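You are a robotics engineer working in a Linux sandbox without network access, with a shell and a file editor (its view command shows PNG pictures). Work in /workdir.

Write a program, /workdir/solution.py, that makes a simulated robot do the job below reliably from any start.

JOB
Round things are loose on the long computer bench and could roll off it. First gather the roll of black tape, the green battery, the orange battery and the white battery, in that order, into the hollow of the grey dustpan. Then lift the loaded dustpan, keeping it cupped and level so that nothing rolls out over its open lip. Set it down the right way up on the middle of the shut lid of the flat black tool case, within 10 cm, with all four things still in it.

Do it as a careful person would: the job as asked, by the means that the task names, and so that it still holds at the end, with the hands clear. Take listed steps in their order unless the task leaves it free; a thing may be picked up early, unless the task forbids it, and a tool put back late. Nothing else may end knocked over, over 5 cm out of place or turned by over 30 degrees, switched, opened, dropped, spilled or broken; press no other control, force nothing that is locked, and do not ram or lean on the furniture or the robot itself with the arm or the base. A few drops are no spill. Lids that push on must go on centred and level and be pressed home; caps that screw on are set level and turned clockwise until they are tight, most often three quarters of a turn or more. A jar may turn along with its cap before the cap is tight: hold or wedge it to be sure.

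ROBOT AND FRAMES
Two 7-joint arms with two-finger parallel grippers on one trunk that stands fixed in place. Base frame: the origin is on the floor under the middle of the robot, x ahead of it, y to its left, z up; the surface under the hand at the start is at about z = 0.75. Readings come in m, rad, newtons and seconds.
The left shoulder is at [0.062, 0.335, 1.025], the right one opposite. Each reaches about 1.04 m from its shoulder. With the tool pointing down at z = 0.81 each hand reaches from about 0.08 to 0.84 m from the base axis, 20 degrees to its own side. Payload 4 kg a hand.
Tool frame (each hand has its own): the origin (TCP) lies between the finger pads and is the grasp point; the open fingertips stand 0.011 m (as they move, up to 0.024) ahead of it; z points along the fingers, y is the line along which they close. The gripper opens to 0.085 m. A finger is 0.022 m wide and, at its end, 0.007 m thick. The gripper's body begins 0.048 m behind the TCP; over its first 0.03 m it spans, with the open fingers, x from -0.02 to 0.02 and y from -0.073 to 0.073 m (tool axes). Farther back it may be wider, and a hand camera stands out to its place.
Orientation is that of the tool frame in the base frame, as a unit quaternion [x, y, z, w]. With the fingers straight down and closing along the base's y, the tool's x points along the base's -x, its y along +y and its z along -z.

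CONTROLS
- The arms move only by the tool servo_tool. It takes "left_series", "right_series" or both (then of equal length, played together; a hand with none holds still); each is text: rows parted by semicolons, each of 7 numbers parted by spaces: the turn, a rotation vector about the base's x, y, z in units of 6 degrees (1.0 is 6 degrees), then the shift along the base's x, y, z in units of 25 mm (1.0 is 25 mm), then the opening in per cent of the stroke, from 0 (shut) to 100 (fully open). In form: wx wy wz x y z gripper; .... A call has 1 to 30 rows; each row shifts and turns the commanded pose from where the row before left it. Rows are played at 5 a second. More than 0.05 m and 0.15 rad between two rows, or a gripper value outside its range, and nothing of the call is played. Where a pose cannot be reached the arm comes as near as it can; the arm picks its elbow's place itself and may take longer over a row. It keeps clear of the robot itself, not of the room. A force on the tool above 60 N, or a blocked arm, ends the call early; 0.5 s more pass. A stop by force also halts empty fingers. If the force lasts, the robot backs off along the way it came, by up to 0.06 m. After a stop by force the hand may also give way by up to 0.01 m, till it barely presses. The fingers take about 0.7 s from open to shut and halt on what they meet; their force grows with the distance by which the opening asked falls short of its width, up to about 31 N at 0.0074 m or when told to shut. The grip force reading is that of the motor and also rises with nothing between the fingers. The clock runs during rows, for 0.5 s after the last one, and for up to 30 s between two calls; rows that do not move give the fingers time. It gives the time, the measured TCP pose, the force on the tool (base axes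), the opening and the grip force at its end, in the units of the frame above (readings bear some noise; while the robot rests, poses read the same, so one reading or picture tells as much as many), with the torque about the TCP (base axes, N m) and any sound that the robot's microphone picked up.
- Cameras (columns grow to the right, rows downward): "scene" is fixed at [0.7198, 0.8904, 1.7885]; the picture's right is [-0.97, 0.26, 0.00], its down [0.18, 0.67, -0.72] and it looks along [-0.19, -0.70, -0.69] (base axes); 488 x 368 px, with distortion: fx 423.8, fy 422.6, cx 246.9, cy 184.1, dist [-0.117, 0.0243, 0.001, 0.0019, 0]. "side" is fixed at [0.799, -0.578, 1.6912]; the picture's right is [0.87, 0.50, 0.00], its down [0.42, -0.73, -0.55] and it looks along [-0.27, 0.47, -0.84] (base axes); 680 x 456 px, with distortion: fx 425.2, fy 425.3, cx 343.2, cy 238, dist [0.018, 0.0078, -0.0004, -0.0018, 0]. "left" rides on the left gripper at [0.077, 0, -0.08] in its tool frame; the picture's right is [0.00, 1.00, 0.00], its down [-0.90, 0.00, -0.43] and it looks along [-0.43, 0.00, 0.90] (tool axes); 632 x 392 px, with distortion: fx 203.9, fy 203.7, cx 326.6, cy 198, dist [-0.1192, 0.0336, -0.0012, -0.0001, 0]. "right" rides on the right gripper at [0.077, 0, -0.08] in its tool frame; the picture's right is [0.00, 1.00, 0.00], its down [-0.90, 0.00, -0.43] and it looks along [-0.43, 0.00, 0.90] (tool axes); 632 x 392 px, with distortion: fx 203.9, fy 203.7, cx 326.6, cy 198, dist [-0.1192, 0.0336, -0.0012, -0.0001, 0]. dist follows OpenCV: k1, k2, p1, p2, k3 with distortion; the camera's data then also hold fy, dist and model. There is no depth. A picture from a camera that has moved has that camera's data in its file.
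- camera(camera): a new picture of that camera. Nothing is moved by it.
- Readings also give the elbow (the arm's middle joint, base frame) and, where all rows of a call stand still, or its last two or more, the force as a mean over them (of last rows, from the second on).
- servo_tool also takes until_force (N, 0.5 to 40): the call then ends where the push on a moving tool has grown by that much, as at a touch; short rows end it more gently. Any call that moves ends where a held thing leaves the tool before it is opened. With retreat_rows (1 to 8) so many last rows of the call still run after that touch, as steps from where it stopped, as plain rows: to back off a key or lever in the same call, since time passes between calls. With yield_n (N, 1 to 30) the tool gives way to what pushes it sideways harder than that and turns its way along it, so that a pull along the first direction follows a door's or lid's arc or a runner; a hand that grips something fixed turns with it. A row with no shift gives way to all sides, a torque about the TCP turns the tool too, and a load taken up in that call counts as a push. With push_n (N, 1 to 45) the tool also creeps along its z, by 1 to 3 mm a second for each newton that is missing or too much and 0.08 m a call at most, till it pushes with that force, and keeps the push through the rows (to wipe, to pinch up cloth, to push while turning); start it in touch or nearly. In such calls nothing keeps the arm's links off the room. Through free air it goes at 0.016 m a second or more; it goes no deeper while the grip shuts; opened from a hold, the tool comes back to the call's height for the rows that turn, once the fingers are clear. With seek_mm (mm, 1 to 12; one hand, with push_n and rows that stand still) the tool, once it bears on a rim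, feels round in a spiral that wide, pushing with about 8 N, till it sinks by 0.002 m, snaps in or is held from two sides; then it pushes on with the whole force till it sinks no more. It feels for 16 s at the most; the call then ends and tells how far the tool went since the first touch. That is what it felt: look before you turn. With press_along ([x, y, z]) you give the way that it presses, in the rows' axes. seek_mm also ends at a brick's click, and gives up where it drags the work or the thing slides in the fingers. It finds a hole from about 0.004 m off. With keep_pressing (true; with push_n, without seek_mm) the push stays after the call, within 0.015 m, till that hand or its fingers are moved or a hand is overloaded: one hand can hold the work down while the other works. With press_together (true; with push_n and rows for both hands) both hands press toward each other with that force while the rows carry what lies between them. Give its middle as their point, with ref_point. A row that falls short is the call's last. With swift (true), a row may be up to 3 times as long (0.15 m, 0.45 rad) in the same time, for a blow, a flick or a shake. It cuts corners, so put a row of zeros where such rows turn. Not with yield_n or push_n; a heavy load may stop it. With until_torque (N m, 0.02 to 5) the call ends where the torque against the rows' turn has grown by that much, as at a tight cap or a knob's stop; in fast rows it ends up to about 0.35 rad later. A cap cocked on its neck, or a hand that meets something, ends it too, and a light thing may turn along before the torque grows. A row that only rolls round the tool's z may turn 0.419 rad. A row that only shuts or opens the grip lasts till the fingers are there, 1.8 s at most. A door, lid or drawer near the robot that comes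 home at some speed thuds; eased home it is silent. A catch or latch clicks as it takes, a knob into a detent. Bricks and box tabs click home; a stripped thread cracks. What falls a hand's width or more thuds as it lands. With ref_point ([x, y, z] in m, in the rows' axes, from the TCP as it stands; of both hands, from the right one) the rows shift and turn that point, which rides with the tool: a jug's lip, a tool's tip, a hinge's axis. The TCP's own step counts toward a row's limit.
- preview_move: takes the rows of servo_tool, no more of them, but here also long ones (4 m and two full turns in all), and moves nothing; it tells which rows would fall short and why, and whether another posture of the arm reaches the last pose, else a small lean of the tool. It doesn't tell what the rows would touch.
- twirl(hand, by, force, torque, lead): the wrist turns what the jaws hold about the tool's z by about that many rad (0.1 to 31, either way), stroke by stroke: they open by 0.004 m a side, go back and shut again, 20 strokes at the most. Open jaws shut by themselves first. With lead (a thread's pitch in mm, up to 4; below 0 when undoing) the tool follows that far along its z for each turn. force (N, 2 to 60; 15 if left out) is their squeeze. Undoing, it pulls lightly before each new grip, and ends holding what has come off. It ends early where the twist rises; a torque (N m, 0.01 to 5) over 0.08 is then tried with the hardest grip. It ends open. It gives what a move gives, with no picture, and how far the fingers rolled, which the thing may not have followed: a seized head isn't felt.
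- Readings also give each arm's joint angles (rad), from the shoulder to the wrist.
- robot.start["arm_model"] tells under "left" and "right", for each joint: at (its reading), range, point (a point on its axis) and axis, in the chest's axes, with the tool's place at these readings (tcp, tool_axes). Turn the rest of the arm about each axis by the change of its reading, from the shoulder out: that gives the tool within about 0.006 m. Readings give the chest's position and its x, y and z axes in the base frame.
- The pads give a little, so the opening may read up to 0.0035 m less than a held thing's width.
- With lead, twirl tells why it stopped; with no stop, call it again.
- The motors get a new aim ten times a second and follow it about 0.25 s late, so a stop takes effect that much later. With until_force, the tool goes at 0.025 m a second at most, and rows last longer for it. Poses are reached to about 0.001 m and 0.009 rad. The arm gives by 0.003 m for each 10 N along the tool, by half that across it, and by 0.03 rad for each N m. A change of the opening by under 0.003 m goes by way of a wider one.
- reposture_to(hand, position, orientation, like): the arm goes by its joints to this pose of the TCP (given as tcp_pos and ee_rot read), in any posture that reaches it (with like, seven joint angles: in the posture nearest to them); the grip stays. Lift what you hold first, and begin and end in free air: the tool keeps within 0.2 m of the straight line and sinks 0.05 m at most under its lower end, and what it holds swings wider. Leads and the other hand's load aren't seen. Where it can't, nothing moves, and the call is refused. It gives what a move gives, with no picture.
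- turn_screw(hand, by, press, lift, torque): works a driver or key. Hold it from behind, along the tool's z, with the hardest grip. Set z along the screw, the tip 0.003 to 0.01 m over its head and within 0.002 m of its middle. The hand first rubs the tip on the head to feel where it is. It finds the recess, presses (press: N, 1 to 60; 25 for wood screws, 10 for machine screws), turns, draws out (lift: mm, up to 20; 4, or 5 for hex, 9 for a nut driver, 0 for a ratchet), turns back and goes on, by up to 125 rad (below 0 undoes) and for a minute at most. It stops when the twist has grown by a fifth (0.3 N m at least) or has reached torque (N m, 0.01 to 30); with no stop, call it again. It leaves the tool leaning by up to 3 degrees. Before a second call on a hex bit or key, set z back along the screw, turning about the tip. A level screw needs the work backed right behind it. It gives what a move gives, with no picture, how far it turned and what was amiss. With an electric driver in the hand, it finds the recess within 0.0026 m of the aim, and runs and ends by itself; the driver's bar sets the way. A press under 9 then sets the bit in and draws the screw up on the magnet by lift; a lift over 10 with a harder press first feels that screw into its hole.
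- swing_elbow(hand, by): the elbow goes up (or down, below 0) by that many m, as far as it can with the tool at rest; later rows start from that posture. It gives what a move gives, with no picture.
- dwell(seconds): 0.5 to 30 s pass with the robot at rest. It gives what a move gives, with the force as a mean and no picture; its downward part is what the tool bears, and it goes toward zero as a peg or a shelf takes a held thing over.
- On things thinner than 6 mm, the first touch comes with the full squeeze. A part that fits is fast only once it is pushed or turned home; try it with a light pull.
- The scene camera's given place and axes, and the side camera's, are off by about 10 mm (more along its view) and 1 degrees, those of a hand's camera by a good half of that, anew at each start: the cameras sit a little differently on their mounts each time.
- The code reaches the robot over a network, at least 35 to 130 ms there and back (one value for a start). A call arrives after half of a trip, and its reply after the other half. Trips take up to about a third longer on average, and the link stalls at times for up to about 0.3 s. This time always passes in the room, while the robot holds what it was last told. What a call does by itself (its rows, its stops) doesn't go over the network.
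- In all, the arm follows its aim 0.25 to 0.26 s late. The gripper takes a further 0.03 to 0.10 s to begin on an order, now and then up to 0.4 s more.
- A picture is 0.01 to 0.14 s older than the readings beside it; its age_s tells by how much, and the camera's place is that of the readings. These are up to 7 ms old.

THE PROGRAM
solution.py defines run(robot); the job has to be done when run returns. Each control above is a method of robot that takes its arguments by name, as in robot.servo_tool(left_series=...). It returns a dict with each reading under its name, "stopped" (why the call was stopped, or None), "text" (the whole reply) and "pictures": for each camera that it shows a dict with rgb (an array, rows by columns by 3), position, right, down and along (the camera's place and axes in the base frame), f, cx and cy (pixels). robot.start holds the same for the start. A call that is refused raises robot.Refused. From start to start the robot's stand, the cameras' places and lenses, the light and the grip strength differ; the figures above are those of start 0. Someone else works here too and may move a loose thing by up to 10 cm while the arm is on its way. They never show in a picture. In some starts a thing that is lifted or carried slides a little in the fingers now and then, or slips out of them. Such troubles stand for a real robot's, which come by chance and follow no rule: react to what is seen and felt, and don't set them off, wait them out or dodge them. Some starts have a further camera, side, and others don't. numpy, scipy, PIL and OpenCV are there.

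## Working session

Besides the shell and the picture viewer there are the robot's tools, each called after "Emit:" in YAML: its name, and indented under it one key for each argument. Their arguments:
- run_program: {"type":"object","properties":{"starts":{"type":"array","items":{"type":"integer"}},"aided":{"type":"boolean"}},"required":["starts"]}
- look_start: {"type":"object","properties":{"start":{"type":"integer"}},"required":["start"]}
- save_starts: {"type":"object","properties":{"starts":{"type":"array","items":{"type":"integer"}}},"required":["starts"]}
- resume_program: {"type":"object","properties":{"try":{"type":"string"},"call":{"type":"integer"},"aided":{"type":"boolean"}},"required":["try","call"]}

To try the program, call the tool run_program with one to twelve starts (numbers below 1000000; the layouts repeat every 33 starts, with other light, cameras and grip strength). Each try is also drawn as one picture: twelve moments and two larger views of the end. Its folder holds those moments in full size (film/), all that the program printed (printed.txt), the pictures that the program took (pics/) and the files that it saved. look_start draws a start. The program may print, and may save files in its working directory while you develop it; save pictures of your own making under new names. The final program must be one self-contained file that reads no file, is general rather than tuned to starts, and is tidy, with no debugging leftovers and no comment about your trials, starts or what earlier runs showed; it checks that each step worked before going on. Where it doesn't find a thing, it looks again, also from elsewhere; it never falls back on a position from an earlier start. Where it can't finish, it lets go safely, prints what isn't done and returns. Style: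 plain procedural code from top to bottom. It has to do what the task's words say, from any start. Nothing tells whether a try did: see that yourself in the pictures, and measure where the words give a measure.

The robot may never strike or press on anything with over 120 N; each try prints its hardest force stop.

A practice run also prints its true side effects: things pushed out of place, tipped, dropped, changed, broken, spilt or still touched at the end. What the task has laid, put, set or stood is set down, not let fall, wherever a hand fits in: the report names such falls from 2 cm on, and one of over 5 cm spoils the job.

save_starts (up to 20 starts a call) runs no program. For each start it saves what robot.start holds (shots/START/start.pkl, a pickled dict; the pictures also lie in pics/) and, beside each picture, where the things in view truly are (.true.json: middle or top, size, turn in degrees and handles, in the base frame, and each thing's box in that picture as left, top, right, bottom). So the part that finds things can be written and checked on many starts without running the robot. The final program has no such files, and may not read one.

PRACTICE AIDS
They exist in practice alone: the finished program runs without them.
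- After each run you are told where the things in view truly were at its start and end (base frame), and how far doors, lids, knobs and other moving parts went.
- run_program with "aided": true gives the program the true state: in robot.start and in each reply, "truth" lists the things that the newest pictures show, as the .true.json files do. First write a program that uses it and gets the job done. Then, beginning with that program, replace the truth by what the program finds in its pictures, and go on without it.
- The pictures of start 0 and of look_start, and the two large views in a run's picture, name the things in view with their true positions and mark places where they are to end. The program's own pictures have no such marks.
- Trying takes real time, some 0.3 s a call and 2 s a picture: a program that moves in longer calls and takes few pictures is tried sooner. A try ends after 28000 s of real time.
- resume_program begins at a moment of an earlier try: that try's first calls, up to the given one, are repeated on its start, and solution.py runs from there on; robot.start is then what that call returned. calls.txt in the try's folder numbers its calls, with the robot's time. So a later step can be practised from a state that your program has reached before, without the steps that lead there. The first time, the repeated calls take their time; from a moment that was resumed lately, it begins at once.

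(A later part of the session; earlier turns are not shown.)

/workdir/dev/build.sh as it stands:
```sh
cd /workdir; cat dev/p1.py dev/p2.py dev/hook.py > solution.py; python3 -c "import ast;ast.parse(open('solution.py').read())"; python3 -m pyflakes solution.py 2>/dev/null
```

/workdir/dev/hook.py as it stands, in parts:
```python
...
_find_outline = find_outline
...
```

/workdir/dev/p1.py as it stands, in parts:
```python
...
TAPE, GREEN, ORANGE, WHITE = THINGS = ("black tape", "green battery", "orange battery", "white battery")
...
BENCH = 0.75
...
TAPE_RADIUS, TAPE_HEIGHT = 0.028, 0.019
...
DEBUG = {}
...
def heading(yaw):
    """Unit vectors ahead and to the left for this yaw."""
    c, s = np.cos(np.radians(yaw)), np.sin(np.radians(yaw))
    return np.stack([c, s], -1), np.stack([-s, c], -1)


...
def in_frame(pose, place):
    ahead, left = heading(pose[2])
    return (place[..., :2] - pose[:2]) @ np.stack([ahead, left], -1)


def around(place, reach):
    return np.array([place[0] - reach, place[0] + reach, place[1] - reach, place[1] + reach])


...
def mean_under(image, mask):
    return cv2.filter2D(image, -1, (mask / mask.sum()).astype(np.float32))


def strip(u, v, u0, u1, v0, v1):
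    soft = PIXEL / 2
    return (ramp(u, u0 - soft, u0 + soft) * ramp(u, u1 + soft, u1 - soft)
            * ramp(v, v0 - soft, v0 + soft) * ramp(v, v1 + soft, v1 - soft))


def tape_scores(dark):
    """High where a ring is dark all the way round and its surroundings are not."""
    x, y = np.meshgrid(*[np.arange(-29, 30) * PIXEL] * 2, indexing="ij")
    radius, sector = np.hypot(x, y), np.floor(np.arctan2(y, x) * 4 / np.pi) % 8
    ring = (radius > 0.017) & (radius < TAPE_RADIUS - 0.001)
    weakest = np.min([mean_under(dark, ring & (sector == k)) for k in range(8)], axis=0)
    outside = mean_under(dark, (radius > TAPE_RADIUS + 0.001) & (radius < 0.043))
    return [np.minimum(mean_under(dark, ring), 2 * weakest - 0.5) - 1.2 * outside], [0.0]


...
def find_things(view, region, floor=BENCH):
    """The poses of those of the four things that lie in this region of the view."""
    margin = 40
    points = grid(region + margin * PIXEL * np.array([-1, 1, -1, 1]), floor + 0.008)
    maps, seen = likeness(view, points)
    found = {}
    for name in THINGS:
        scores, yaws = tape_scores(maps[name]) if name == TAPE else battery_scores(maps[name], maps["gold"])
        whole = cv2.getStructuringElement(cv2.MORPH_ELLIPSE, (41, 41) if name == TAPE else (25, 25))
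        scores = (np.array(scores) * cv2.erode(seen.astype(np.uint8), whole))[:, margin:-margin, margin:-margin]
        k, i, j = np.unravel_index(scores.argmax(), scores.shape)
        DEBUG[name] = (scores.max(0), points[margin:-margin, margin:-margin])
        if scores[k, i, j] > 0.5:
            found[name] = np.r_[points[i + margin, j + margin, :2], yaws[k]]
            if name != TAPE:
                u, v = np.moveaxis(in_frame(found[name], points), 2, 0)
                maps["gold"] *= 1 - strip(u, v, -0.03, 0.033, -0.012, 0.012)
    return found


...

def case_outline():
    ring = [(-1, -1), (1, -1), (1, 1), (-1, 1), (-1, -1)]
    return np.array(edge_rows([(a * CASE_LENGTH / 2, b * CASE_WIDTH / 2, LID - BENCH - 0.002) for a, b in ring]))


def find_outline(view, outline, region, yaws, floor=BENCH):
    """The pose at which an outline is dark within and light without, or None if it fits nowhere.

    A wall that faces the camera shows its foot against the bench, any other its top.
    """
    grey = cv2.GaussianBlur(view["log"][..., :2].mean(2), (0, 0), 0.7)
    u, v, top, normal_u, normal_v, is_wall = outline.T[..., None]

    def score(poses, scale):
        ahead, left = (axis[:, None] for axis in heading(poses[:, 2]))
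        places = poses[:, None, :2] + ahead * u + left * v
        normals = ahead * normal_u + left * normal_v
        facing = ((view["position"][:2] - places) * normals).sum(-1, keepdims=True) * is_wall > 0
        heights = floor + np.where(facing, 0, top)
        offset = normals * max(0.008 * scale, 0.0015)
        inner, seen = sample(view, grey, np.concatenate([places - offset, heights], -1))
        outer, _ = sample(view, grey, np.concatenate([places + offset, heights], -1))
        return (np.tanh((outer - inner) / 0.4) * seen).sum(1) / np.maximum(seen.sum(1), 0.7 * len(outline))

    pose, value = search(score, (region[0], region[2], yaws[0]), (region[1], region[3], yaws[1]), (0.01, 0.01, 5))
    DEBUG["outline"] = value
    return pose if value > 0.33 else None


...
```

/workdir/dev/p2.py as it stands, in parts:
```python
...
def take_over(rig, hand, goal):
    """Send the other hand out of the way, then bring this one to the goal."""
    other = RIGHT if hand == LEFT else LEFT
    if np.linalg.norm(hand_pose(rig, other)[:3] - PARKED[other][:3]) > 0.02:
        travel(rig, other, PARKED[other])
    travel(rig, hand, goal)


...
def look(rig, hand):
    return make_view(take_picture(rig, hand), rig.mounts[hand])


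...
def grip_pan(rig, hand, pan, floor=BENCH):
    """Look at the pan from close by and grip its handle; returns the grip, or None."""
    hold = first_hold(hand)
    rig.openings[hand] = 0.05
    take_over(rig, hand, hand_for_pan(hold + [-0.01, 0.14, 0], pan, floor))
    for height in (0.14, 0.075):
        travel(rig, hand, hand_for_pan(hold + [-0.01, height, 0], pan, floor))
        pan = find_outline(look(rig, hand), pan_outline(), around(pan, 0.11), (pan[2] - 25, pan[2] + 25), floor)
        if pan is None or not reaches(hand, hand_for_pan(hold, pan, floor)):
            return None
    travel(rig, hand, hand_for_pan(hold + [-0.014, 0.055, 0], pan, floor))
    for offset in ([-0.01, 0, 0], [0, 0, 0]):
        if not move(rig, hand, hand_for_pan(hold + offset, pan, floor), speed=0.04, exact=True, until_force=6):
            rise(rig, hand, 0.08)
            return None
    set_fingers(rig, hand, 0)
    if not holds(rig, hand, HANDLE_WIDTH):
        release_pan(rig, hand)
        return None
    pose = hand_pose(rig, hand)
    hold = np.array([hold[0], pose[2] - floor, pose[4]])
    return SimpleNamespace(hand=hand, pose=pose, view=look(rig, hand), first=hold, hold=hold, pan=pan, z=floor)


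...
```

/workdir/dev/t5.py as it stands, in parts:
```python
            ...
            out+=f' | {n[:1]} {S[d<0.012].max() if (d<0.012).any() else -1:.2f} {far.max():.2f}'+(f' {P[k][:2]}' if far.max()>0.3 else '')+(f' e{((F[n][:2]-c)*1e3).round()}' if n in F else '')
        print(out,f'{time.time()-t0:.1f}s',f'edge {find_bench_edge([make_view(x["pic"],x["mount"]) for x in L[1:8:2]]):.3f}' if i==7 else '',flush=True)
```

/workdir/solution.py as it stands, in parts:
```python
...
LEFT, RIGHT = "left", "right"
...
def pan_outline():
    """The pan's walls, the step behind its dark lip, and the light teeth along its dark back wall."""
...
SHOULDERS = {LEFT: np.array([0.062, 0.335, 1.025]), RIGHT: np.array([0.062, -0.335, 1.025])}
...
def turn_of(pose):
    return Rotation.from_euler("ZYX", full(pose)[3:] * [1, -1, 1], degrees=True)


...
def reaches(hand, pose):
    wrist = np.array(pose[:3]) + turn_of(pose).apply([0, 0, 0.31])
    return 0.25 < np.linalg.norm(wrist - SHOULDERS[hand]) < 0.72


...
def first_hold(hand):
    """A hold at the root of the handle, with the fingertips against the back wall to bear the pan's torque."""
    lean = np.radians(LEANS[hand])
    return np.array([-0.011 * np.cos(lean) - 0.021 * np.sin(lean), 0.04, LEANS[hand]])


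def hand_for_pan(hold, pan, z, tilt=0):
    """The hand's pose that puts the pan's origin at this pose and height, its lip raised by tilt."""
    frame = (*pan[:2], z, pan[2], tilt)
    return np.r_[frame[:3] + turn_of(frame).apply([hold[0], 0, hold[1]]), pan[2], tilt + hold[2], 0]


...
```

```bash
cd /workdir && python3 - <<'E'
s=open('dev/p1.py').read()
s=s.replace('''    return [np.minimum(mean_under(dark, ring), 2 * weakest - 0.5) - 1.2 * outside], [0.0]''','''    return [weakest - 1.2 * outside], [0.0]''')
s=s.replace('''        if scores[k, i, j] > 0.5:
            found[name] = np.r_[points[i + margin, j + margin, :2], yaws[k]]
            if name != TAPE:
                u, v = np.moveaxis(in_frame(found[name], points), 2, 0)
                maps["gold"] *= 1 - strip(u, v, -0.03, 0.033, -0.012, 0.012)
''','''        pose = np.r_[points[i + margin, j + margin, :2], yaws[k]]
        if name == TAPE and scores[k, i, j] > 0.3:
            pose = find_outline(view, tape_outline(), around(pose, 0.005), (0, 0), floor, least=0.45)
            if pose is not None:
                found[name] = pose
        elif scores[k, i, j] > 0.5:
            found[name] = pose
            u, v = np.moveaxis(in_frame(pose, points), 2, 0)
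            maps["gold"] *= 1 - strip(u, v, -0.03, 0.033, -0.012, 0.012)
''')
s=s.replace('''def case_outline():''','''def tape_outline():
    outward = heading(np.arange(0, 360, 10))[0]
    return np.array([[*(TAPE_RADIUS * normal), TAPE_HEIGHT, *normal, 1] for normal in outward])


def case_outline():''')
s=s.replace('def find_outline(view, outline, region, yaws, floor=BENCH):','def find_outline(view, outline, region, yaws, floor=BENCH, least=0.33):').replace('return pose if value > 0.33 else None','return pose if value > least else None')
open('dev/p1.py','w').write(s)
s=open('dev/t5.py').read()
s=s.replace("print(out,","print(round(DEBUG['outline'],2),out[:75],")
open('dev/t5.py','w').write(s)
E
python3 dev/t5.py
```

```text
0.92 start0  7 survey   | b 0.75 0.33 [ 0.588 -0.486] e[-1. -1.] | g 0.73 0.00 e 8.8s edge 0.331
0.95 start0  8 over ins | b 0.85 0.03 e[-1. -1.] 4.0s 
0.76 start0 29 pan      | b 0.58 -0.00 e[ 1. -1.] | g 0.80 0.02 e[-0. -1.] | o 0 2.5s 
0.89 start1  7 survey   | b 0.70 0.34 [ 0.588 -0.386] e[ 0. -0.] | g 0.75 0.00 e 9.0s edge 0.331
0.93 start1  8 over ins | b 0.82 0.00 e[-1. -1.] 4.1s 
0.8 start1 16 pan      | b 0.83 -0.00 e[-1. -1.] | g 0.80 0.01 e[-1. -1.] | o 0 2.4s 
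0.86 start3  7 survey   | b 0.76 0.33 [ 0.588 -0.294] e[ 1. -1.] | g 0.70 0.02 e 9.0s edge 0.331
0.94 start3  8 over ins | b 0.81 0.00 e[-0. -2.] 3.9s 
0.74 start3 16 pan      | b 0.74 -0.00 e[-1. -1.] | g 0.82 0.00 e[-2. -2.] | o 0 2.4s 
0.76 start3 21 pan      | b 0.81 -0.00 e[1. 0.] | g 0.82 0.03 e[1. 1.] | o 0.75  2.4s 
0.77 start4  7 survey   | b 0.70 0.33 [ 0.588 -0.191] e[1. 0.] | g 0.74 0.00 e[1 8.6s edge 0.332
0.87 start4  8 over ins | b 0.84 0.00 e[0. 1.] 4.0s 
0.77 start4 16 pan      | b 0.83 0.00 e[-1. -0.] | g 0.81 0.02 e[-1.  2.] | o 0. 2.4s 
0.87 start5  7 survey   | b 0.73 0.37 [ 0.587 -0.243] e[-0. -2.] | g 0.75 0.00 e 8.5s edge 0.331
0.91 start5  8 over ins | b 0.81 0.00 e[-1. -1.] 3.8s 
0.76 start5 16 pan      | b 0.73 0.00 e[-1. -1.] | g 0.83 0.01 e[-2. -1.] | o 0. 2.3s 
0.79 start5 21 pan      | b 0.83 -0.00 e[-0. -2.] | g 0.81 0.02 e[-1. -1.] | o 0 2.3s 
0.82 start6  7 survey   | b 0.76 0.32 [ 0.59  -0.485] e[1. 2.] | g 0.69 0.00 e[1 8.2s edge 0.331
0.92 start6  8 over ins | b 0.79 0.00 e[-0.  1.] 3.8s 
0.7 start6 16 pan      | b 0.74 -0.00 e[0. 1.] | g 0.81 0.00 e[-1.  1.] | o 0.7 2.3s 
0.8 start6 21 pan      | b 0.84 -0.00 e[1. 0.] | g 0.82 0.03 e[0. 1.] | o 0.78  2.3s 
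```

```bash
cd /workdir && sed -i 's/if name == TAPE and scores\[k, i, j\] > 0.3:/if name == TAPE and scores[k, i, j] > 0.42:/; s/floor, least=0.45)/floor, least=0.55)/' dev/p1.py && python3 - <<'E'
s=open('dev/hook.py').read()
s=s.replace('''def find_outline(view, outline, region, yaws, floor=BENCH):
    q = _find_outline(view, outline, region, yaws, floor);''','''def find_outline(view, outline, region, yaws, floor=BENCH, **kw):
    q = _find_outline(view, outline, region, yaws, floor, **kw)
    if len(outline) == 36: return q
   ''')
open('dev/hook.py','w').write(s)
E
sh dev/build.sh; python3 -c "
import solution as s, numpy as np
print(s.first_hold('left'), s.hand_for_pan(s.first_hold('left'), np.array([0.396,-0.341,0]),0.75), [s.reaches('left',s.hand_for_pan(s.first_hold('left')+d, np.array([0.396,y,0]),0.75)) for y in (-0.391,-0.341) for d in ([0,0,0],[-0.01,0.14,0],[-0.01,0.075,0])])
for h in (0,0.075,0.14):
    p=s.hand_for_pan(s.first_hold('left')+[-0.01,h,0], np.array([0.396,-0.341,0]),0.75); print(np.linalg.norm(p[:3]+s.turn_of(p).apply([0,0,0.31])-s.SHOULDERS['left']))
p=s.hand_for_pan(s.first_hold('left'), np.array([0.443,-0.321,0]),0.785,3); print(np.linalg.norm(p[:3]+s.turn_of(p).apply([0,0,0.31])-s.SHOULDERS['left']))
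"
```

```text
[-0.018  0.04  20.   ] [ 0.378 -0.341  0.79   0.    20.     0.   ] [np.False_, np.False_, np.False_, np.True_, np.False_, np.True_]
0.7073388953678147
0.7172161597222312
0.7319109456650974
0.7036999498461906
```

```bash
cd /workdir && python3 - <<'E'
s=open('dev/p2.py').read()
old=s[s.index("    take_over(rig, hand, hand_for_pan(hold + [-0.01, 0.14, 0], pan, floor))"):s.index("        pan = find_outline(look(rig, hand), pan_outline(), around(pan, 0.11), (pan[2] - 25")]
new='''    for height, aside in ((0.14, 0.04 * (hand == LEFT)), (0.075, 0)):
        take_over(rig, hand, hand_for_pan(hold + [-0.01, height, 0], pan + [0, aside, 0], floor))
'''
s=s.replace(old,new); open('dev/p2.py','w').write(s)
E
sh dev/build.sh; grep -n "def grip_pan" -A14 solution.py
```

```text
637:def grip_pan(rig, hand, pan, floor=BENCH):
638-    """Look at the pan from close by and grip its handle; returns the grip, or None."""
639-    hold = first_hold(hand)
640-    rig.openings[hand] = 0.05
641-    for height, aside in ((0.14, 0.04 * (hand == LEFT)), (0.075, 0)):
642-        take_over(rig, hand, hand_for_pan(hold + [-0.01, height, 0], pan + [0, aside, 0], floor))
643-        pan = find_outline(look(rig, hand), pan_outline(), around(pan, 0.11), (pan[2] - 25, pan[2] + 25), floor)
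644-        if pan is None or not reaches(hand, hand_for_pan(hold, pan, floor)):
645-            return None
646-    travel(rig, hand, hand_for_pan(hold + [-0.014, 0.055, 0], pan, floor))
647-    for offset in ([-0.01, 0, 0], [0, 0, 0]):
648-        if not move(rig, hand, hand_for_pan(hold + offset, pan, floor), speed=0.04, exact=True, until_force=6):
649-            rise(rig, hand, 0.08)
650-            return None
651-    set_fingers(rig, hand, 0)
```

Emit:
run_program:
  starts: [2,9,15,7]
  aided: true

```text
start 2: the program ran to its end; ended at 269 s after 139 calls; force stops 0; side effects: none; picture: runs/005_start2/film.png
truly, at the start (base frame, m): insulating tape middle [0.43, 0.05, 0.759], turned -90.0 degrees; dustpan top [0.48, -0.341, 0.755], turned 0.0 degrees; green cell middle [0.406, -0.115, 0.757], turned -10.0 degrees; orange cell middle [0.521, -0.004, 0.757], turned -20.0 degrees; white cell middle [0.533, -0.112, 0.757], turned 30.0 degrees; dustpan middle [0.442, -0.341, 0.782], turned 0.0 degrees; tool case lid middle [0.792, 0.365, 0.811], turned to -0.0 degrees (shut 0.0, open 100.0); monitor middle [0.781, -0.352, 0.942], turned -95.0 degrees; cable plug middle [0.457, 0.158, 0.754], turned -55.0 degrees; thin data cable middle [0.531, 0.228, 0.752]; monitor power button middle [0.707, -0.565, 0.841], slid to -0.0 (shut 0.0, open 0.003); strap buckle middle [0.642, 0.238, 0.757], turned -66.0 degrees; red meter probe middle [0.679, 0.094, 0.757], turned 125.0 degrees; monitor cord middle [0.86, -0.31, 0.864]; black meter probe middle [0.695, -0.204, 0.757], turned 145.0 degrees; blue card reader middle [0.78, 0.228, 0.77], turned -87.0 degrees
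truly, at the end (base frame, m): insulating tape middle [0.742, 0.349, 0.841], turned -90.0 degrees; dustpan top [0.769, 0.36, 0.833], turned 0.0 degrees; green cell middle [0.743, 0.311, 0.839], turned 90.0 degrees; orange cell middle [0.746, 0.469, 0.839], turned 90.0 degrees; white cell middle [0.743, 0.424, 0.839], turned 90.0 degrees; dustpan middle [0.731, 0.36, 0.86], turned 0.0 degrees; tool case lid middle [0.792, 0.365, 0.811], turned to -0.0 degrees (shut 0.0, open 100.0); black tool case middle [0.779, 0.364, 0.771], turned -87.0 degrees; strap buckle middle [0.642, 0.238, 0.757], turned -66.0 degrees; blue card reader middle [0.78, 0.228, 0.77], turned -87.0 degrees; mouse cord middle [0.623, 0.489, 0.753]; thin data cable middle [0.531, 0.228, 0.752]; mouse middle [0.482, 0.451, 0.768], turned -78.0 degrees; power bank middle [0.786, 0.143, 0.762], turned -85.0 degrees; red meter probe middle [0.679, 0.094, 0.757], turned 125.0 degrees; rear black meter probe middle [0.883, 0.156, 0.757], turned 89.0 degrees
truly, parts that move: tool case lid turns from 0 (shut) to 100 (open) degrees: -0 at the start, -0 to -0 on the way, -0 at the end; monitor power button slides from 0 (shut) to 3 (open) mm: -0 at the start, -0 to -0 on the way, -0 at the end; far yellow multimeter dial dial turns from 0 (shut) to 120 (open) degrees: 0 at the start, 0 to 0 on the way, 0 at the end; near yellow multimeter dial dial turns from 0 (shut) to 120 (open) degrees: 0 at the start, 0 to 0 on the way, 0 at the end
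Not done: the black tape is not known to be in the dustpan.

start 9: the program ran to its end; ended at 301 s after 175 calls; force stops 0; side effects: none; picture: runs/005_start9/film.png
truly, at the start (base frame, m): insulating tape middle [0.43, 0.0, 0.759], turned -90.0 degrees; dustpan top [0.48, -0.391, 0.755], turned 0.0 degrees; green cell middle [0.406, -0.165, 0.757], turned -10.0 degrees; orange cell middle [0.521, -0.054, 0.757], turned -20.0 degrees; white cell middle [0.533, -0.162, 0.757], turned 30.0 degrees; dustpan middle [0.442, -0.391, 0.782], turned 0.0 degrees; tool case lid middle [0.792, 0.315, 0.811], turned to -0.0 degrees (shut 0.0, open 100.0); thin data cable middle [0.531, 0.178, 0.752]; cable plug middle [0.457, 0.108, 0.754], turned -55.0 degrees; strap buckle middle [0.642, 0.188, 0.757], turned -66.0 degrees; red meter probe middle [0.679, 0.044, 0.757], turned 125.0 degrees; blue card reader middle [0.78, 0.178, 0.77], turned -87.0 degrees; power bank middle [0.786, 0.093, 0.762], turned -85.0 degrees; mouse middle [0.482, 0.401, 0.768], turned -78.0 degrees; rear black test lead middle [0.802, 0.002, 0.765]; red test lead middle [0.678, -0.127, 0.757]
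truly, at the end (base frame, m): insulating tape middle [0.747, 0.296, 0.841], turned -84.0 degrees; dustpan top [0.77, 0.311, 0.833], turned 0.0 degrees; green cell middle [0.748, 0.257, 0.839], turned 90.0 degrees; orange cell middle [0.752, 0.411, 0.839], turned 90.0 degrees; white cell middle [0.75, 0.374, 0.839], turned 90.0 degrees; dustpan middle [0.732, 0.311, 0.86], turned 0.0 degrees; tool case lid middle [0.792, 0.315, 0.811], turned to -0.0 degrees (shut 0.0, open 100.0); black tool case middle [0.779, 0.314, 0.771], turned -87.0 degrees; strap buckle middle [0.642, 0.188, 0.757], turned -66.0 degrees; blue card reader middle [0.78, 0.178, 0.77], turned -87.0 degrees; mouse cord middle [0.623, 0.439, 0.753]; thin data cable middle [0.531, 0.178, 0.752]; mouse middle [0.482, 0.401, 0.768], turned -78.0 degrees; power bank middle [0.786, 0.093, 0.762], turned -85.0 degrees; red meter probe middle [0.679, 0.044, 0.757], turned 125.0 degrees; rear black meter probe middle [0.883, 0.106, 0.757], turned 89.0 degrees
truly, parts that move: tool case lid turns from 0 (shut) to 100 (open) degrees: -0 at the start, -0 to -0 on the way, -0 at the end; far yellow multimeter dial dial turns from 0 (shut) to 120 (open) degrees: 0 at the start, 0 to 0 on the way, 0 at the end; near yellow multimeter dial dial turns from 0 (shut) to 120 (open) degrees: 0 at the start, 0 to 0 on the way, 0 at the end; monitor power button slides from 0 (shut) to 3 (open) mm: -0 at the start, -0 to -0 on the way, -0 at the end
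Done: the dustpan stands on the tool case with all four things in it.

start 15: the program ran to its end; ended at 389 s after 176 calls; force stops 0; side effects: none; picture: runs/005_start15/film.png
truly, at the start (base frame, m): insulating tape middle [0.43, 0.0, 0.759], turned -90.0 degrees; dustpan top [0.48, -0.391, 0.755], turned 0.0 degrees; green cell middle [0.406, -0.165, 0.757], turned -10.0 degrees; orange cell middle [0.521, -0.054, 0.757], turned -20.0 degrees; white cell middle [0.533, -0.162, 0.757], turned 30.0 degrees; dustpan middle [0.442, -0.391, 0.782], turned 0.0 degrees; tool case lid middle [0.792, 0.315, 0.811], turned to -0.0 degrees (shut 0.0, open 100.0); monitor middle [0.781, -0.402, 0.942], turned -95.0 degrees; cable plug middle [0.457, 0.108, 0.754], turned -55.0 degrees; thin data cable middle [0.531, 0.178, 0.752]; black meter probe middle [0.695, -0.254, 0.757], turned 145.0 degrees; strap buckle middle [0.642, 0.188, 0.757], turned -66.0 degrees; monitor cord middle [0.86, -0.36, 0.864]; red meter probe middle [0.679, 0.044, 0.757], turned 125.0 degrees; red test lead middle [0.678, -0.127, 0.757]; black test lead middle [0.812, -0.27, 0.762]
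truly, at the end (base frame, m): insulating tape middle [0.45, -0.401, 0.763], turned -89.0 degrees; dustpan top [0.48, -0.391, 0.755], turned 0.0 degrees; green cell middle [0.455, -0.464, 0.76], turned -89.0 degrees; orange cell middle [0.455, -0.31, 0.76], turned -89.0 degrees; white cell middle [0.454, -0.341, 0.76], turned -89.0 degrees; dustpan middle [0.442, -0.391, 0.782], turned 0.0 degrees; tool case lid middle [0.792, 0.315, 0.811], turned to -0.0 degrees (shut 0.0, open 100.0); mouse middle [0.482, 0.401, 0.768], turned -78.0 degrees; black meter probe middle [0.695, -0.254, 0.757], turned 145.0 degrees; mouse cord middle [0.623, 0.439, 0.753]; monitor middle [0.781, -0.402, 0.942], turned -95.0 degrees; red test lead middle [0.678, -0.127, 0.757]; school chair middle [0.49, -0.525, 0.426], turned -95.0 degrees; thin data cable middle [0.531, 0.178, 0.752]; big laptop middle [0.555, 0.727, 0.762], turned -88.0 degrees
truly, parts that move: tool case lid turns from 0 (shut) to 100 (open) degrees: -0 at the start, -0 to -0 on the way, -0 at the end; far yellow multimeter dial dial turns from 0 (shut) to 120 (open) degrees: 0 at the start, 0 to 0 on the way, 0 at the end; near yellow multimeter dial dial turns from 0 (shut) to 120 (open) degrees: 0 at the start, 0 to 0 on the way, 0 at the end; monitor power button slides from 0 (shut) to 3 (open) mm: -0 at the start, -0 to -0 on the way, -0 at the end
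Stopped: too many attempts failed.
Not done: the dustpan is not on the tool case.

start 7: the program ran to its end; ended at 265 s after 142 calls; force stops 0; side effects: none; picture: runs/005_start7/film.png
truly, at the start (base frame, m): insulating tape middle [0.43, 0.1, 0.759], turned -90.0 degrees; dustpan top [0.48, -0.291, 0.755], turned 0.0 degrees; green cell middle [0.406, -0.065, 0.757], turned -10.0 degrees; orange cell middle [0.521, 0.046, 0.757], turned -20.0 degrees; white cell middle [0.533, -0.062, 0.757], turned 30.0 degrees; dustpan middle [0.442, -0.291, 0.782], turned 0.0 degrees; tool case lid middle [0.792, 0.415, 0.811], turned to -0.0 degrees (shut 0.0, open 100.0); cable plug middle [0.457, 0.208, 0.754], turned -55.0 degrees; monitor middle [0.781, -0.302, 0.942], turned -95.0 degrees; thin data cable middle [0.531, 0.278, 0.752]; red meter probe middle [0.679, 0.144, 0.757], turned 125.0 degrees; strap buckle middle [0.642, 0.288, 0.757], turned -66.0 degrees
truly, at the end (base frame, m): insulating tape middle [0.746, 0.398, 0.841], turned -89.0 degrees; dustpan top [0.769, 0.412, 0.833], turned 0.0 degrees; green cell middle [0.747, 0.331, 0.839], turned -89.0 degrees; orange cell middle [0.747, 0.483, 0.839], turned -88.0 degrees; white cell middle [0.746, 0.46, 0.839], turned -89.0 degrees; dustpan middle [0.731, 0.412, 0.86], turned 0.0 degrees; tool case lid middle [0.792, 0.415, 0.811], turned to -0.0 degrees (shut 0.0, open 100.0); black tool case middle [0.779, 0.414, 0.771], turned -87.0 degrees; strap buckle middle [0.642, 0.288, 0.757], turned -66.0 degrees; blue card reader middle [0.78, 0.278, 0.77], turned -87.0 degrees; mouse cord middle [0.623, 0.539, 0.753]; thin data cable middle [0.531, 0.278, 0.752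]; mouse middle [0.482, 0.501, 0.768], turned -78.0 degrees; power bank middle [0.786, 0.193, 0.762], turned -85.0 degrees; red meter probe middle [0.679, 0.144, 0.757], turned 125.0 degrees; rear black meter probe middle [0.883, 0.206, 0.757], turned 89.0 degrees
truly, parts that move: tool case lid turns from 0 (shut) to 100 (open) degrees: -0 at the start, -0 to -0 on the way, -0 at the end; far yellow multimeter dial dial turns from 0 (shut) to 120 (open) degrees: 0 at the start, 0 to 0 on the way, 0 at the end; near yellow multimeter dial dial turns from 0 (shut) to 120 (open) degrees: 0 at the start, 0 to 0 on the way, 0 at the end; monitor power button slides from 0 (shut) to 3 (open) mm: -0 at the start, -0 to -0 on the way, -0 at the end
Done: the dustpan stands on the tool case with all four things in it.
```

```bash
cd /workdir; cut -c1-230 runs/005_start15/log.txt | awk 'NR>=8' | head -125 | sed 's/  */ /g' | grep -v put_in_pan.*True | tail -75
```

```text
 fingers 0.067 0.0673 0.0 [-0.6, -0.2, 0.1] 
77 r let_go [ 0.452 -0.401 0.857 0.573 -0.001 -0.229] True e [-0.7 -1. -0.4 0. 0.1 -0. ] F [-1.2, 0.7, 0.2] M [0.02, 0.01, -0.02] w 0.0673 
80 r overview [ 0.47 -0.2 1.04 0. 8. 0. ] True e [ 0. 0.8 -0.7 0.1 -0.2 0.2] F [-0.3, -0.4, 0.2] M [0.01, 0.02, -0.01] w 0.0673 
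PIC 11 right overview<do_job<run<run<<module> pan [0.442, -0.391, 0.782] 0.0 tilt 0 [0.75, 0.814]
 outline pan [ 0.395 -0.387 0.5 ] 0.67 e [-0.6 4.1 0.5]
 things black 0.68 [ 0.45 -0.399 -0.95 ] e[-0. 2.] | green 0.70 [ 0.406 -0.166 258. ] e[-0. -1.] | orang 0.75 [ 0.52 -0.055 252. ] e[-1. -1.] | white 0.77 [ 0.53 -0.163 300. ] e[-3. -1.] |
91 r pick_up [ 0.406 -0.166 0.86 78. 0. 0. ] True e [ 2.2 -0.4 0.9 -0.5 0.2 -0.1] F [0.1, 0.5, 0.3] M [-0.02, 0.0, -0.01] w 0.0428 
PIC 12 right pick_up<fetch<do_job<run<run<<modu pan [0.442, -0.391, 0.782] 0.0 tilt 0 [0.75, 0.814]
 things black 0.00 | green 0.73 [ 0.405 -0.167 258. ] e[-1. -2.] | orang 0.02 | white 0.20 |
94 r pick_up [ 0.405 -0.167 0.826 78. 0. 0. ] True e [-1.2 0.2 0.3 -0. -0.3 0.2] F [0.4, 1.2, 0.7] M [-0.02, -0.01, -0.01] w 0.0428 
96 r pick_up [ 0.405 -0.167 0.776 78. 0. 0. ] True e [ 0.7 0.1 -0.1 0.6 0.2 0. ] F [-0.1, 0.5, -0.3] M [0.01, 0.0, 0.01] w 0.0428 
 fingers 0 0.0135 45.0 [-0.1, -0.3, 0.3] 
PIC 13 right put_in_pan<fetch<do_job<run<run<<m pan [0.442, -0.391, 0.782] 0.0 tilt 0 [0.75, 0.814]
 outline pan [ 0.392 -0.391 0.5 ] 0.35 e [-4. 0.4 0.5]
114 r put_in_pan [ 0.453 -0.465 0.773 0.5 0. 0. ] False e [ 0.2 0.7 6.1 0.1 -0. -0.1] F [-0.5, 0.6, 1.1] M [-0.03, -0.03, 0.01] w 0.0135 STOP stopped in row 8 (right hand): the force on the tool changed by as much a
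 fingers 0.025 0.0242 0.1 [0.6, 0.9, 1.0] 
116 r let_go [ 0.453 -0.465 0.859 0.573 -0.001 -0.115] True e [ 0.6 0.3 2. 0. 0.1 -0.1] F [-0.2, 0.1, 0.0] M [-0.02, 0.03, -0.01] w 0.0242 
119 r overview [ 0.47 -0.2 1.04 0. 8. 0. ] True e [-1.6 -0.8 -2.4 0. 0.1 -0.1] F [-0.1, 0.5, -0.1] M [-0.02, -0.03, -0.02] w 0.0242 
PIC 14 right overview<do_job<run<run<<module> pan [0.442, -0.391, 0.782] 0.0 tilt 0 [0.75, 0.814]
 outline pan [ 0.395 -0.387 0.65 ] 0.69 e [-0.6 4.1 0.6]
 things black 0.65 [ 0.45 -0.399 -3.7 ] e[-0. 2.] | green 0.77 [ 0.454 -0.462 180. ] e[-1. 2.] | orang 0.74 [ 0.52 -0.054 252. ] e[-1. 0.] | white 0.77 [ 0.53 -0.163 300. ] e[-3. -1.] |
130 r pick_up [ 0.52 -0.054 0.86 72. 0. 0. ] True e [0.8 1. 1. 0. 0. 0.4] F [-0.5, 0.1, 0.2] M [-0.02, 0.02, 0.03] w 0.0426 
PIC 15 right pick_up<fetch<do_job<run<run<<modu pan [0.442, -0.391, 0.782] 0.0 tilt 0 [0.75, 0.814]
 things black 0.00 | green 0.00 | orang 0.74 [ 0.52 -0.055 252. ] e[-1. -1.] | white 0.00 |
133 r pick_up [ 0.52 -0.055 0.826 72. 0. 0. ] True e [-0.2 1.5 0.9 0. -0.1 0.1] F [0.0, 0.2, 0.8] M [-0.01, 0.0, 0.0] w 0.0426 
136 r pick_up [ 0.52 -0.055 0.776 72. 0. 0. ] True e [ 0.3 0.3 0.7 0. -0.1 0.1] F [0.0, 0.4, 0.2] M [0.01, -0.01, 0.0] w 0.0426 
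 fingers 0 0.0136 44.2 [0.6, 0.0, -0.1] 
PIC 16 right put_in_pan<fetch<do_job<run<run<<m pan [0.442, -0.391, 0.782] 0.0 tilt 0 [0.75, 0.814]
 outline pan None 0.29 e 
152 r put_in_pan [ 0.455 -0.311 0.773 0.65 0. 0. ] False e [0.2 1.1 7. 0.3 0.2 0.2] F [-0.6, -0.4, 0.7] M [0.0, -0.01, 0.02] w 0.0136 STOP stopped in row 8 (right hand): the force on the tool changed by as much as was a
 fingers 0.025 0.0245 0.0 [0.3, 0.4, -0.1] 
154 r let_go [ 0.455 -0.31 0.86 0.916 0.231 0.227] True e [-1. 0.1 -0.8 0. 0. 0. ] F [0.6, 0.3, -0.4] M [-0.01, 0.01, 0.0] w 0.0245 
156 r overview [ 0.47 -0.2 1.04 0. 8. 0. ] True e [ 0.9 0. -0.4 -0.1 -0.4 -0.1] F [-0.4, 0.2, 0.2] M [0.01, 0.04, -0.01] w 0.0245 
PIC 17 right overview<do_job<run<run<<module> pan [0.442, -0.391, 0.782] 0.0 tilt 0 [0.75, 0.814]
 outline pan [ 0.395 -0.387 0.65 ] 0.69 e [-0.6 4.1 0.6]
 things black 0.60 [ 0.45 -0.4 -4.1 ] e[-0. 1.] | green 0.78 [ 0.454 -0.462 180. ] e[-1. 2.] | orang 0.74 [ 0.455 -0.309 180. ] e[0. 1.] | white 0.77 [ 0.53 -0.163 300. ] e[-3. -1.] |
169 r pick_up [ 0.53 -0.163 0.86 120. 0. 0. ] True e [ 0.4 -1. 0.4 -0.2 0.4 -0.2] F [-0.4, 0.3, 0.1] M [-0.02, 0.01, 0.01] w 0.0424 
PIC 18 right pick_up<fetch<do_job<run<run<<modu pan [0.442, -0.391, 0.782] 0.0 tilt 0 [0.75, 0.814]
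 things black 0.00 | green 0.00 | orang 0.00 | white 0.70 [ 0.532 -0.163 300. ] e[-1. -1.] |
171 r pick_up [ 0.532 -0.163 0.826 120. 0. 0. ] True e [-0. -0.8 -0.1 0.3 -0.2 0.1] F [0.1, -0.2, -0.6] M [0.03, -0.03, 0.01] w 0.0424 
175 r pick_up [ 0.532 -0.163 0.776 120. 0. 0. ] True e [-0.1 0.3 -0.4 -0.3 0. -0.3] F [-0.3, -0.3, 0.5] M [0.0, -0.02, 0.04] w 0.0424 
 fingers 0 0.0136 44.9 [0.1, -0.2, 0.0] 
PIC 19 right put_in_pan<fetch<do_job<run<run<<m pan [0.442, -0.391, 0.782] 0.0 tilt 0 [0.75, 0.814]
 outline pan None 0.32 e 
192 r put_in_pan [ 0.455 -0.341 0.773 0.65 0. 0. ] False e [-0.7 0.1 6.3 0. 0.2 -0.2] F [0.0, 0.4, 0.4] M [-0.01, 0.01, 0.01] w 0.0136 STOP stopped in row 8 (right hand): the force on the tool changed by as much as 
 fingers 0.025 0.0244 0.1 [-0.4, -0.1, -0.8] 
194 r let_go [ 0.454 -0.341 0.859 0.344 0.228 -0.23 ] True e [-0.6 0.6 1.3 0. 0.1 -0. ] F [0.1, -0.7, -0.5] M [0.0, -0.01, -0.04] w 0.0244 
196 r overview [ 0.47 -0.2 1.04 0. 8. 0. ] True e [-0.4 -0.8 -0.4 0.1 0. 0.2] F [-0.2, 0.5, -0.5] M [-0.03, 0.0, -0.01] w 0.0244 
PIC 20 right overview<do_job<run<run<<module> pan [0.442, -0.391, 0.782] 0.0 tilt 0 [0.75, 0.814]
 outline pan [ 0.396 -0.387 0.65 ] 0.69 e [-0.3 3.8 0.6]
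 things black 0.63 [ 0.45 -0.4 0.15] e[0. 1.] | green 0.76 [ 0.454 -0.462 180. ] e[-1. 2.] | orang 0.74 [ 0.455 -0.309 180. ] e[0. 1.] | white 0.91 [ 0.452 -0.34 180. ] e[-2. 1.] |
206 r grip_pan [ 0.373 -0.387 0.93 0.65 4. 0. ] True e [-0.4 -0. 0.1 -0.2 0. 0.1] F [0.1, -1.1, -0.3] M [-0.02, 0.01, -0.02] w 0.0503 
PIC 21 right grip_pan<hand_over<do_job<run<run< pan [0.442, -0.391, 0.782] 0.0 tilt 0 [0.75, 0.814]
 outline pan [ 0.395 -0.39 1. ] 0.39 e [-0.9 0.6 1. ]
207 r grip_pan [ 0.373 -0.391 0.865 1. 4. 0. ] True e [-1.8 -0.8 -1.3 0.1 -0.2 -0. ] F [0.4, 0.2, 0.8] M [0.01, 0.03, 0.0] w 0.0503 
PIC 22 right grip_pan<hand_over<do_job<run<run< pan [0.442, -0.391, 0.782] 0.0 tilt 0 [0.75, 0.814]
 outline pan None 0.31 e 
210 r overview [ 0.47 -0.2 1.04 0. 8. 0. ] True e [ 2.5 1.2 -0.1 -0.1 0.1 -0.2] F [-0.2, 1.1, -0.2] M [-0.01, 0.01, -0.01] w 0.0503 
PIC 23 right overview<do_job<run<run<<module> pan [0.442, -0.391, 0.782] 0.0 tilt 0 [0.75, 0.814]
 outline pan [ 0.395 -0.387 0.65 ] 0.69 e [-0.6 3.8 0.6]
 things black 0.61 [ 0.45 -0.399 -0.95 ] e[0. 2.] | green 0.76 [ 0.454 -0.462 180. ] e[-1. 2.] | orang 0.73 [ 0.454 -0.309 180. ] e[-1. 1.] | white 0.92 [ 0.452 -0.34 180. ] e[-2. 1.] |
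220 r grip_pan [ 0.373 -0.387 0.93 0.65 4. 0. ] True e [ 0.9 0.6 0.7 -0.1 0.4 -0. ] F [-0.7, 1.1, 0.0] M [-0.01, 0.02, -0.01] w 0.0503 
PIC 24 right grip_pan<hand_over<do_job<run<run< pan [0.442, -0.391, 0.782] 0.0 tilt 0 [0.75, 0.814]
 outline pan [ 0.395 -0.391 1.65 ] 0.42 e [-1.5 0. 1.6]
221 r grip_pan [ 0.372 -0.392 0.865 1.65 4. 0. ] True e [-0.4 -0.1 1.4 0.1 -0.3 0.2] F [0.2, 0.9, 0.4] M [0.02, 0.03, -0.01] w 0.0503 
PIC 25 right grip_pan<hand_over<do_job<run<run< pan [0.442, -0.391, 0.782] 0.0 tilt 0 [0.75, 0.814]
 outline pan None 0.3 e 
224 r overview [ 0.47 -0.2 1.04 0. 8. 0. ] True e [ 0.7 0. 0.1 0.1 0. -0.2] F [0.1, -0.6, -0.2] M [0.0, 0.02, -0.01] w 0.0503 
PIC 26 right overview<do_job<run<run<<module> pan [0.442, -0.391, 0.782] 0.0 tilt 0 [0.75, 0.814]
 outline pan [ 0.395 -0.387 0.65 ] 0.69 e [-0.6 3.8 0.6]
 things black 0.64 [ 0.45 -0.4 -1.25] e[-0. 1.] | green 0.75 [ 0.454 -0.463 186. ] e[-1. 1.] | orang 0.79 [ 0.454 -0.309 186. ] e[-1. 1.] | white 0.89 [ 0.452 -0.34 174. ] e[-2. 1.] |
234 r grip_pan [ 0.373 -0.387 0.93 0.65 4. 0. ] True e [-0.1 0.4 -1.5 0. 0.1 0.2] F [-0.2, -0.4, 0.8] M [0.02, -0.02, -0.01] w 0.0503 
PIC 27 right grip_pan<hand_over<do_job<run<run< pan [0.442, -0.391, 0.782] 0.0 tilt 0 [0.75, 0.814]
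 outline pan [ 0.395 -0.39 1.3 ] 0.4 e [-0.6 0.6 1.3]
235 r grip_pan [ 0.373 -0.391 0.865 1.3 4. 0. ] True e [-0.5 0.1 1.2 -0. 0. 0.2] F [-0.3, -0.3, 1.2] M [-0.05, -0.01, -0.01] w 0.0503 
```

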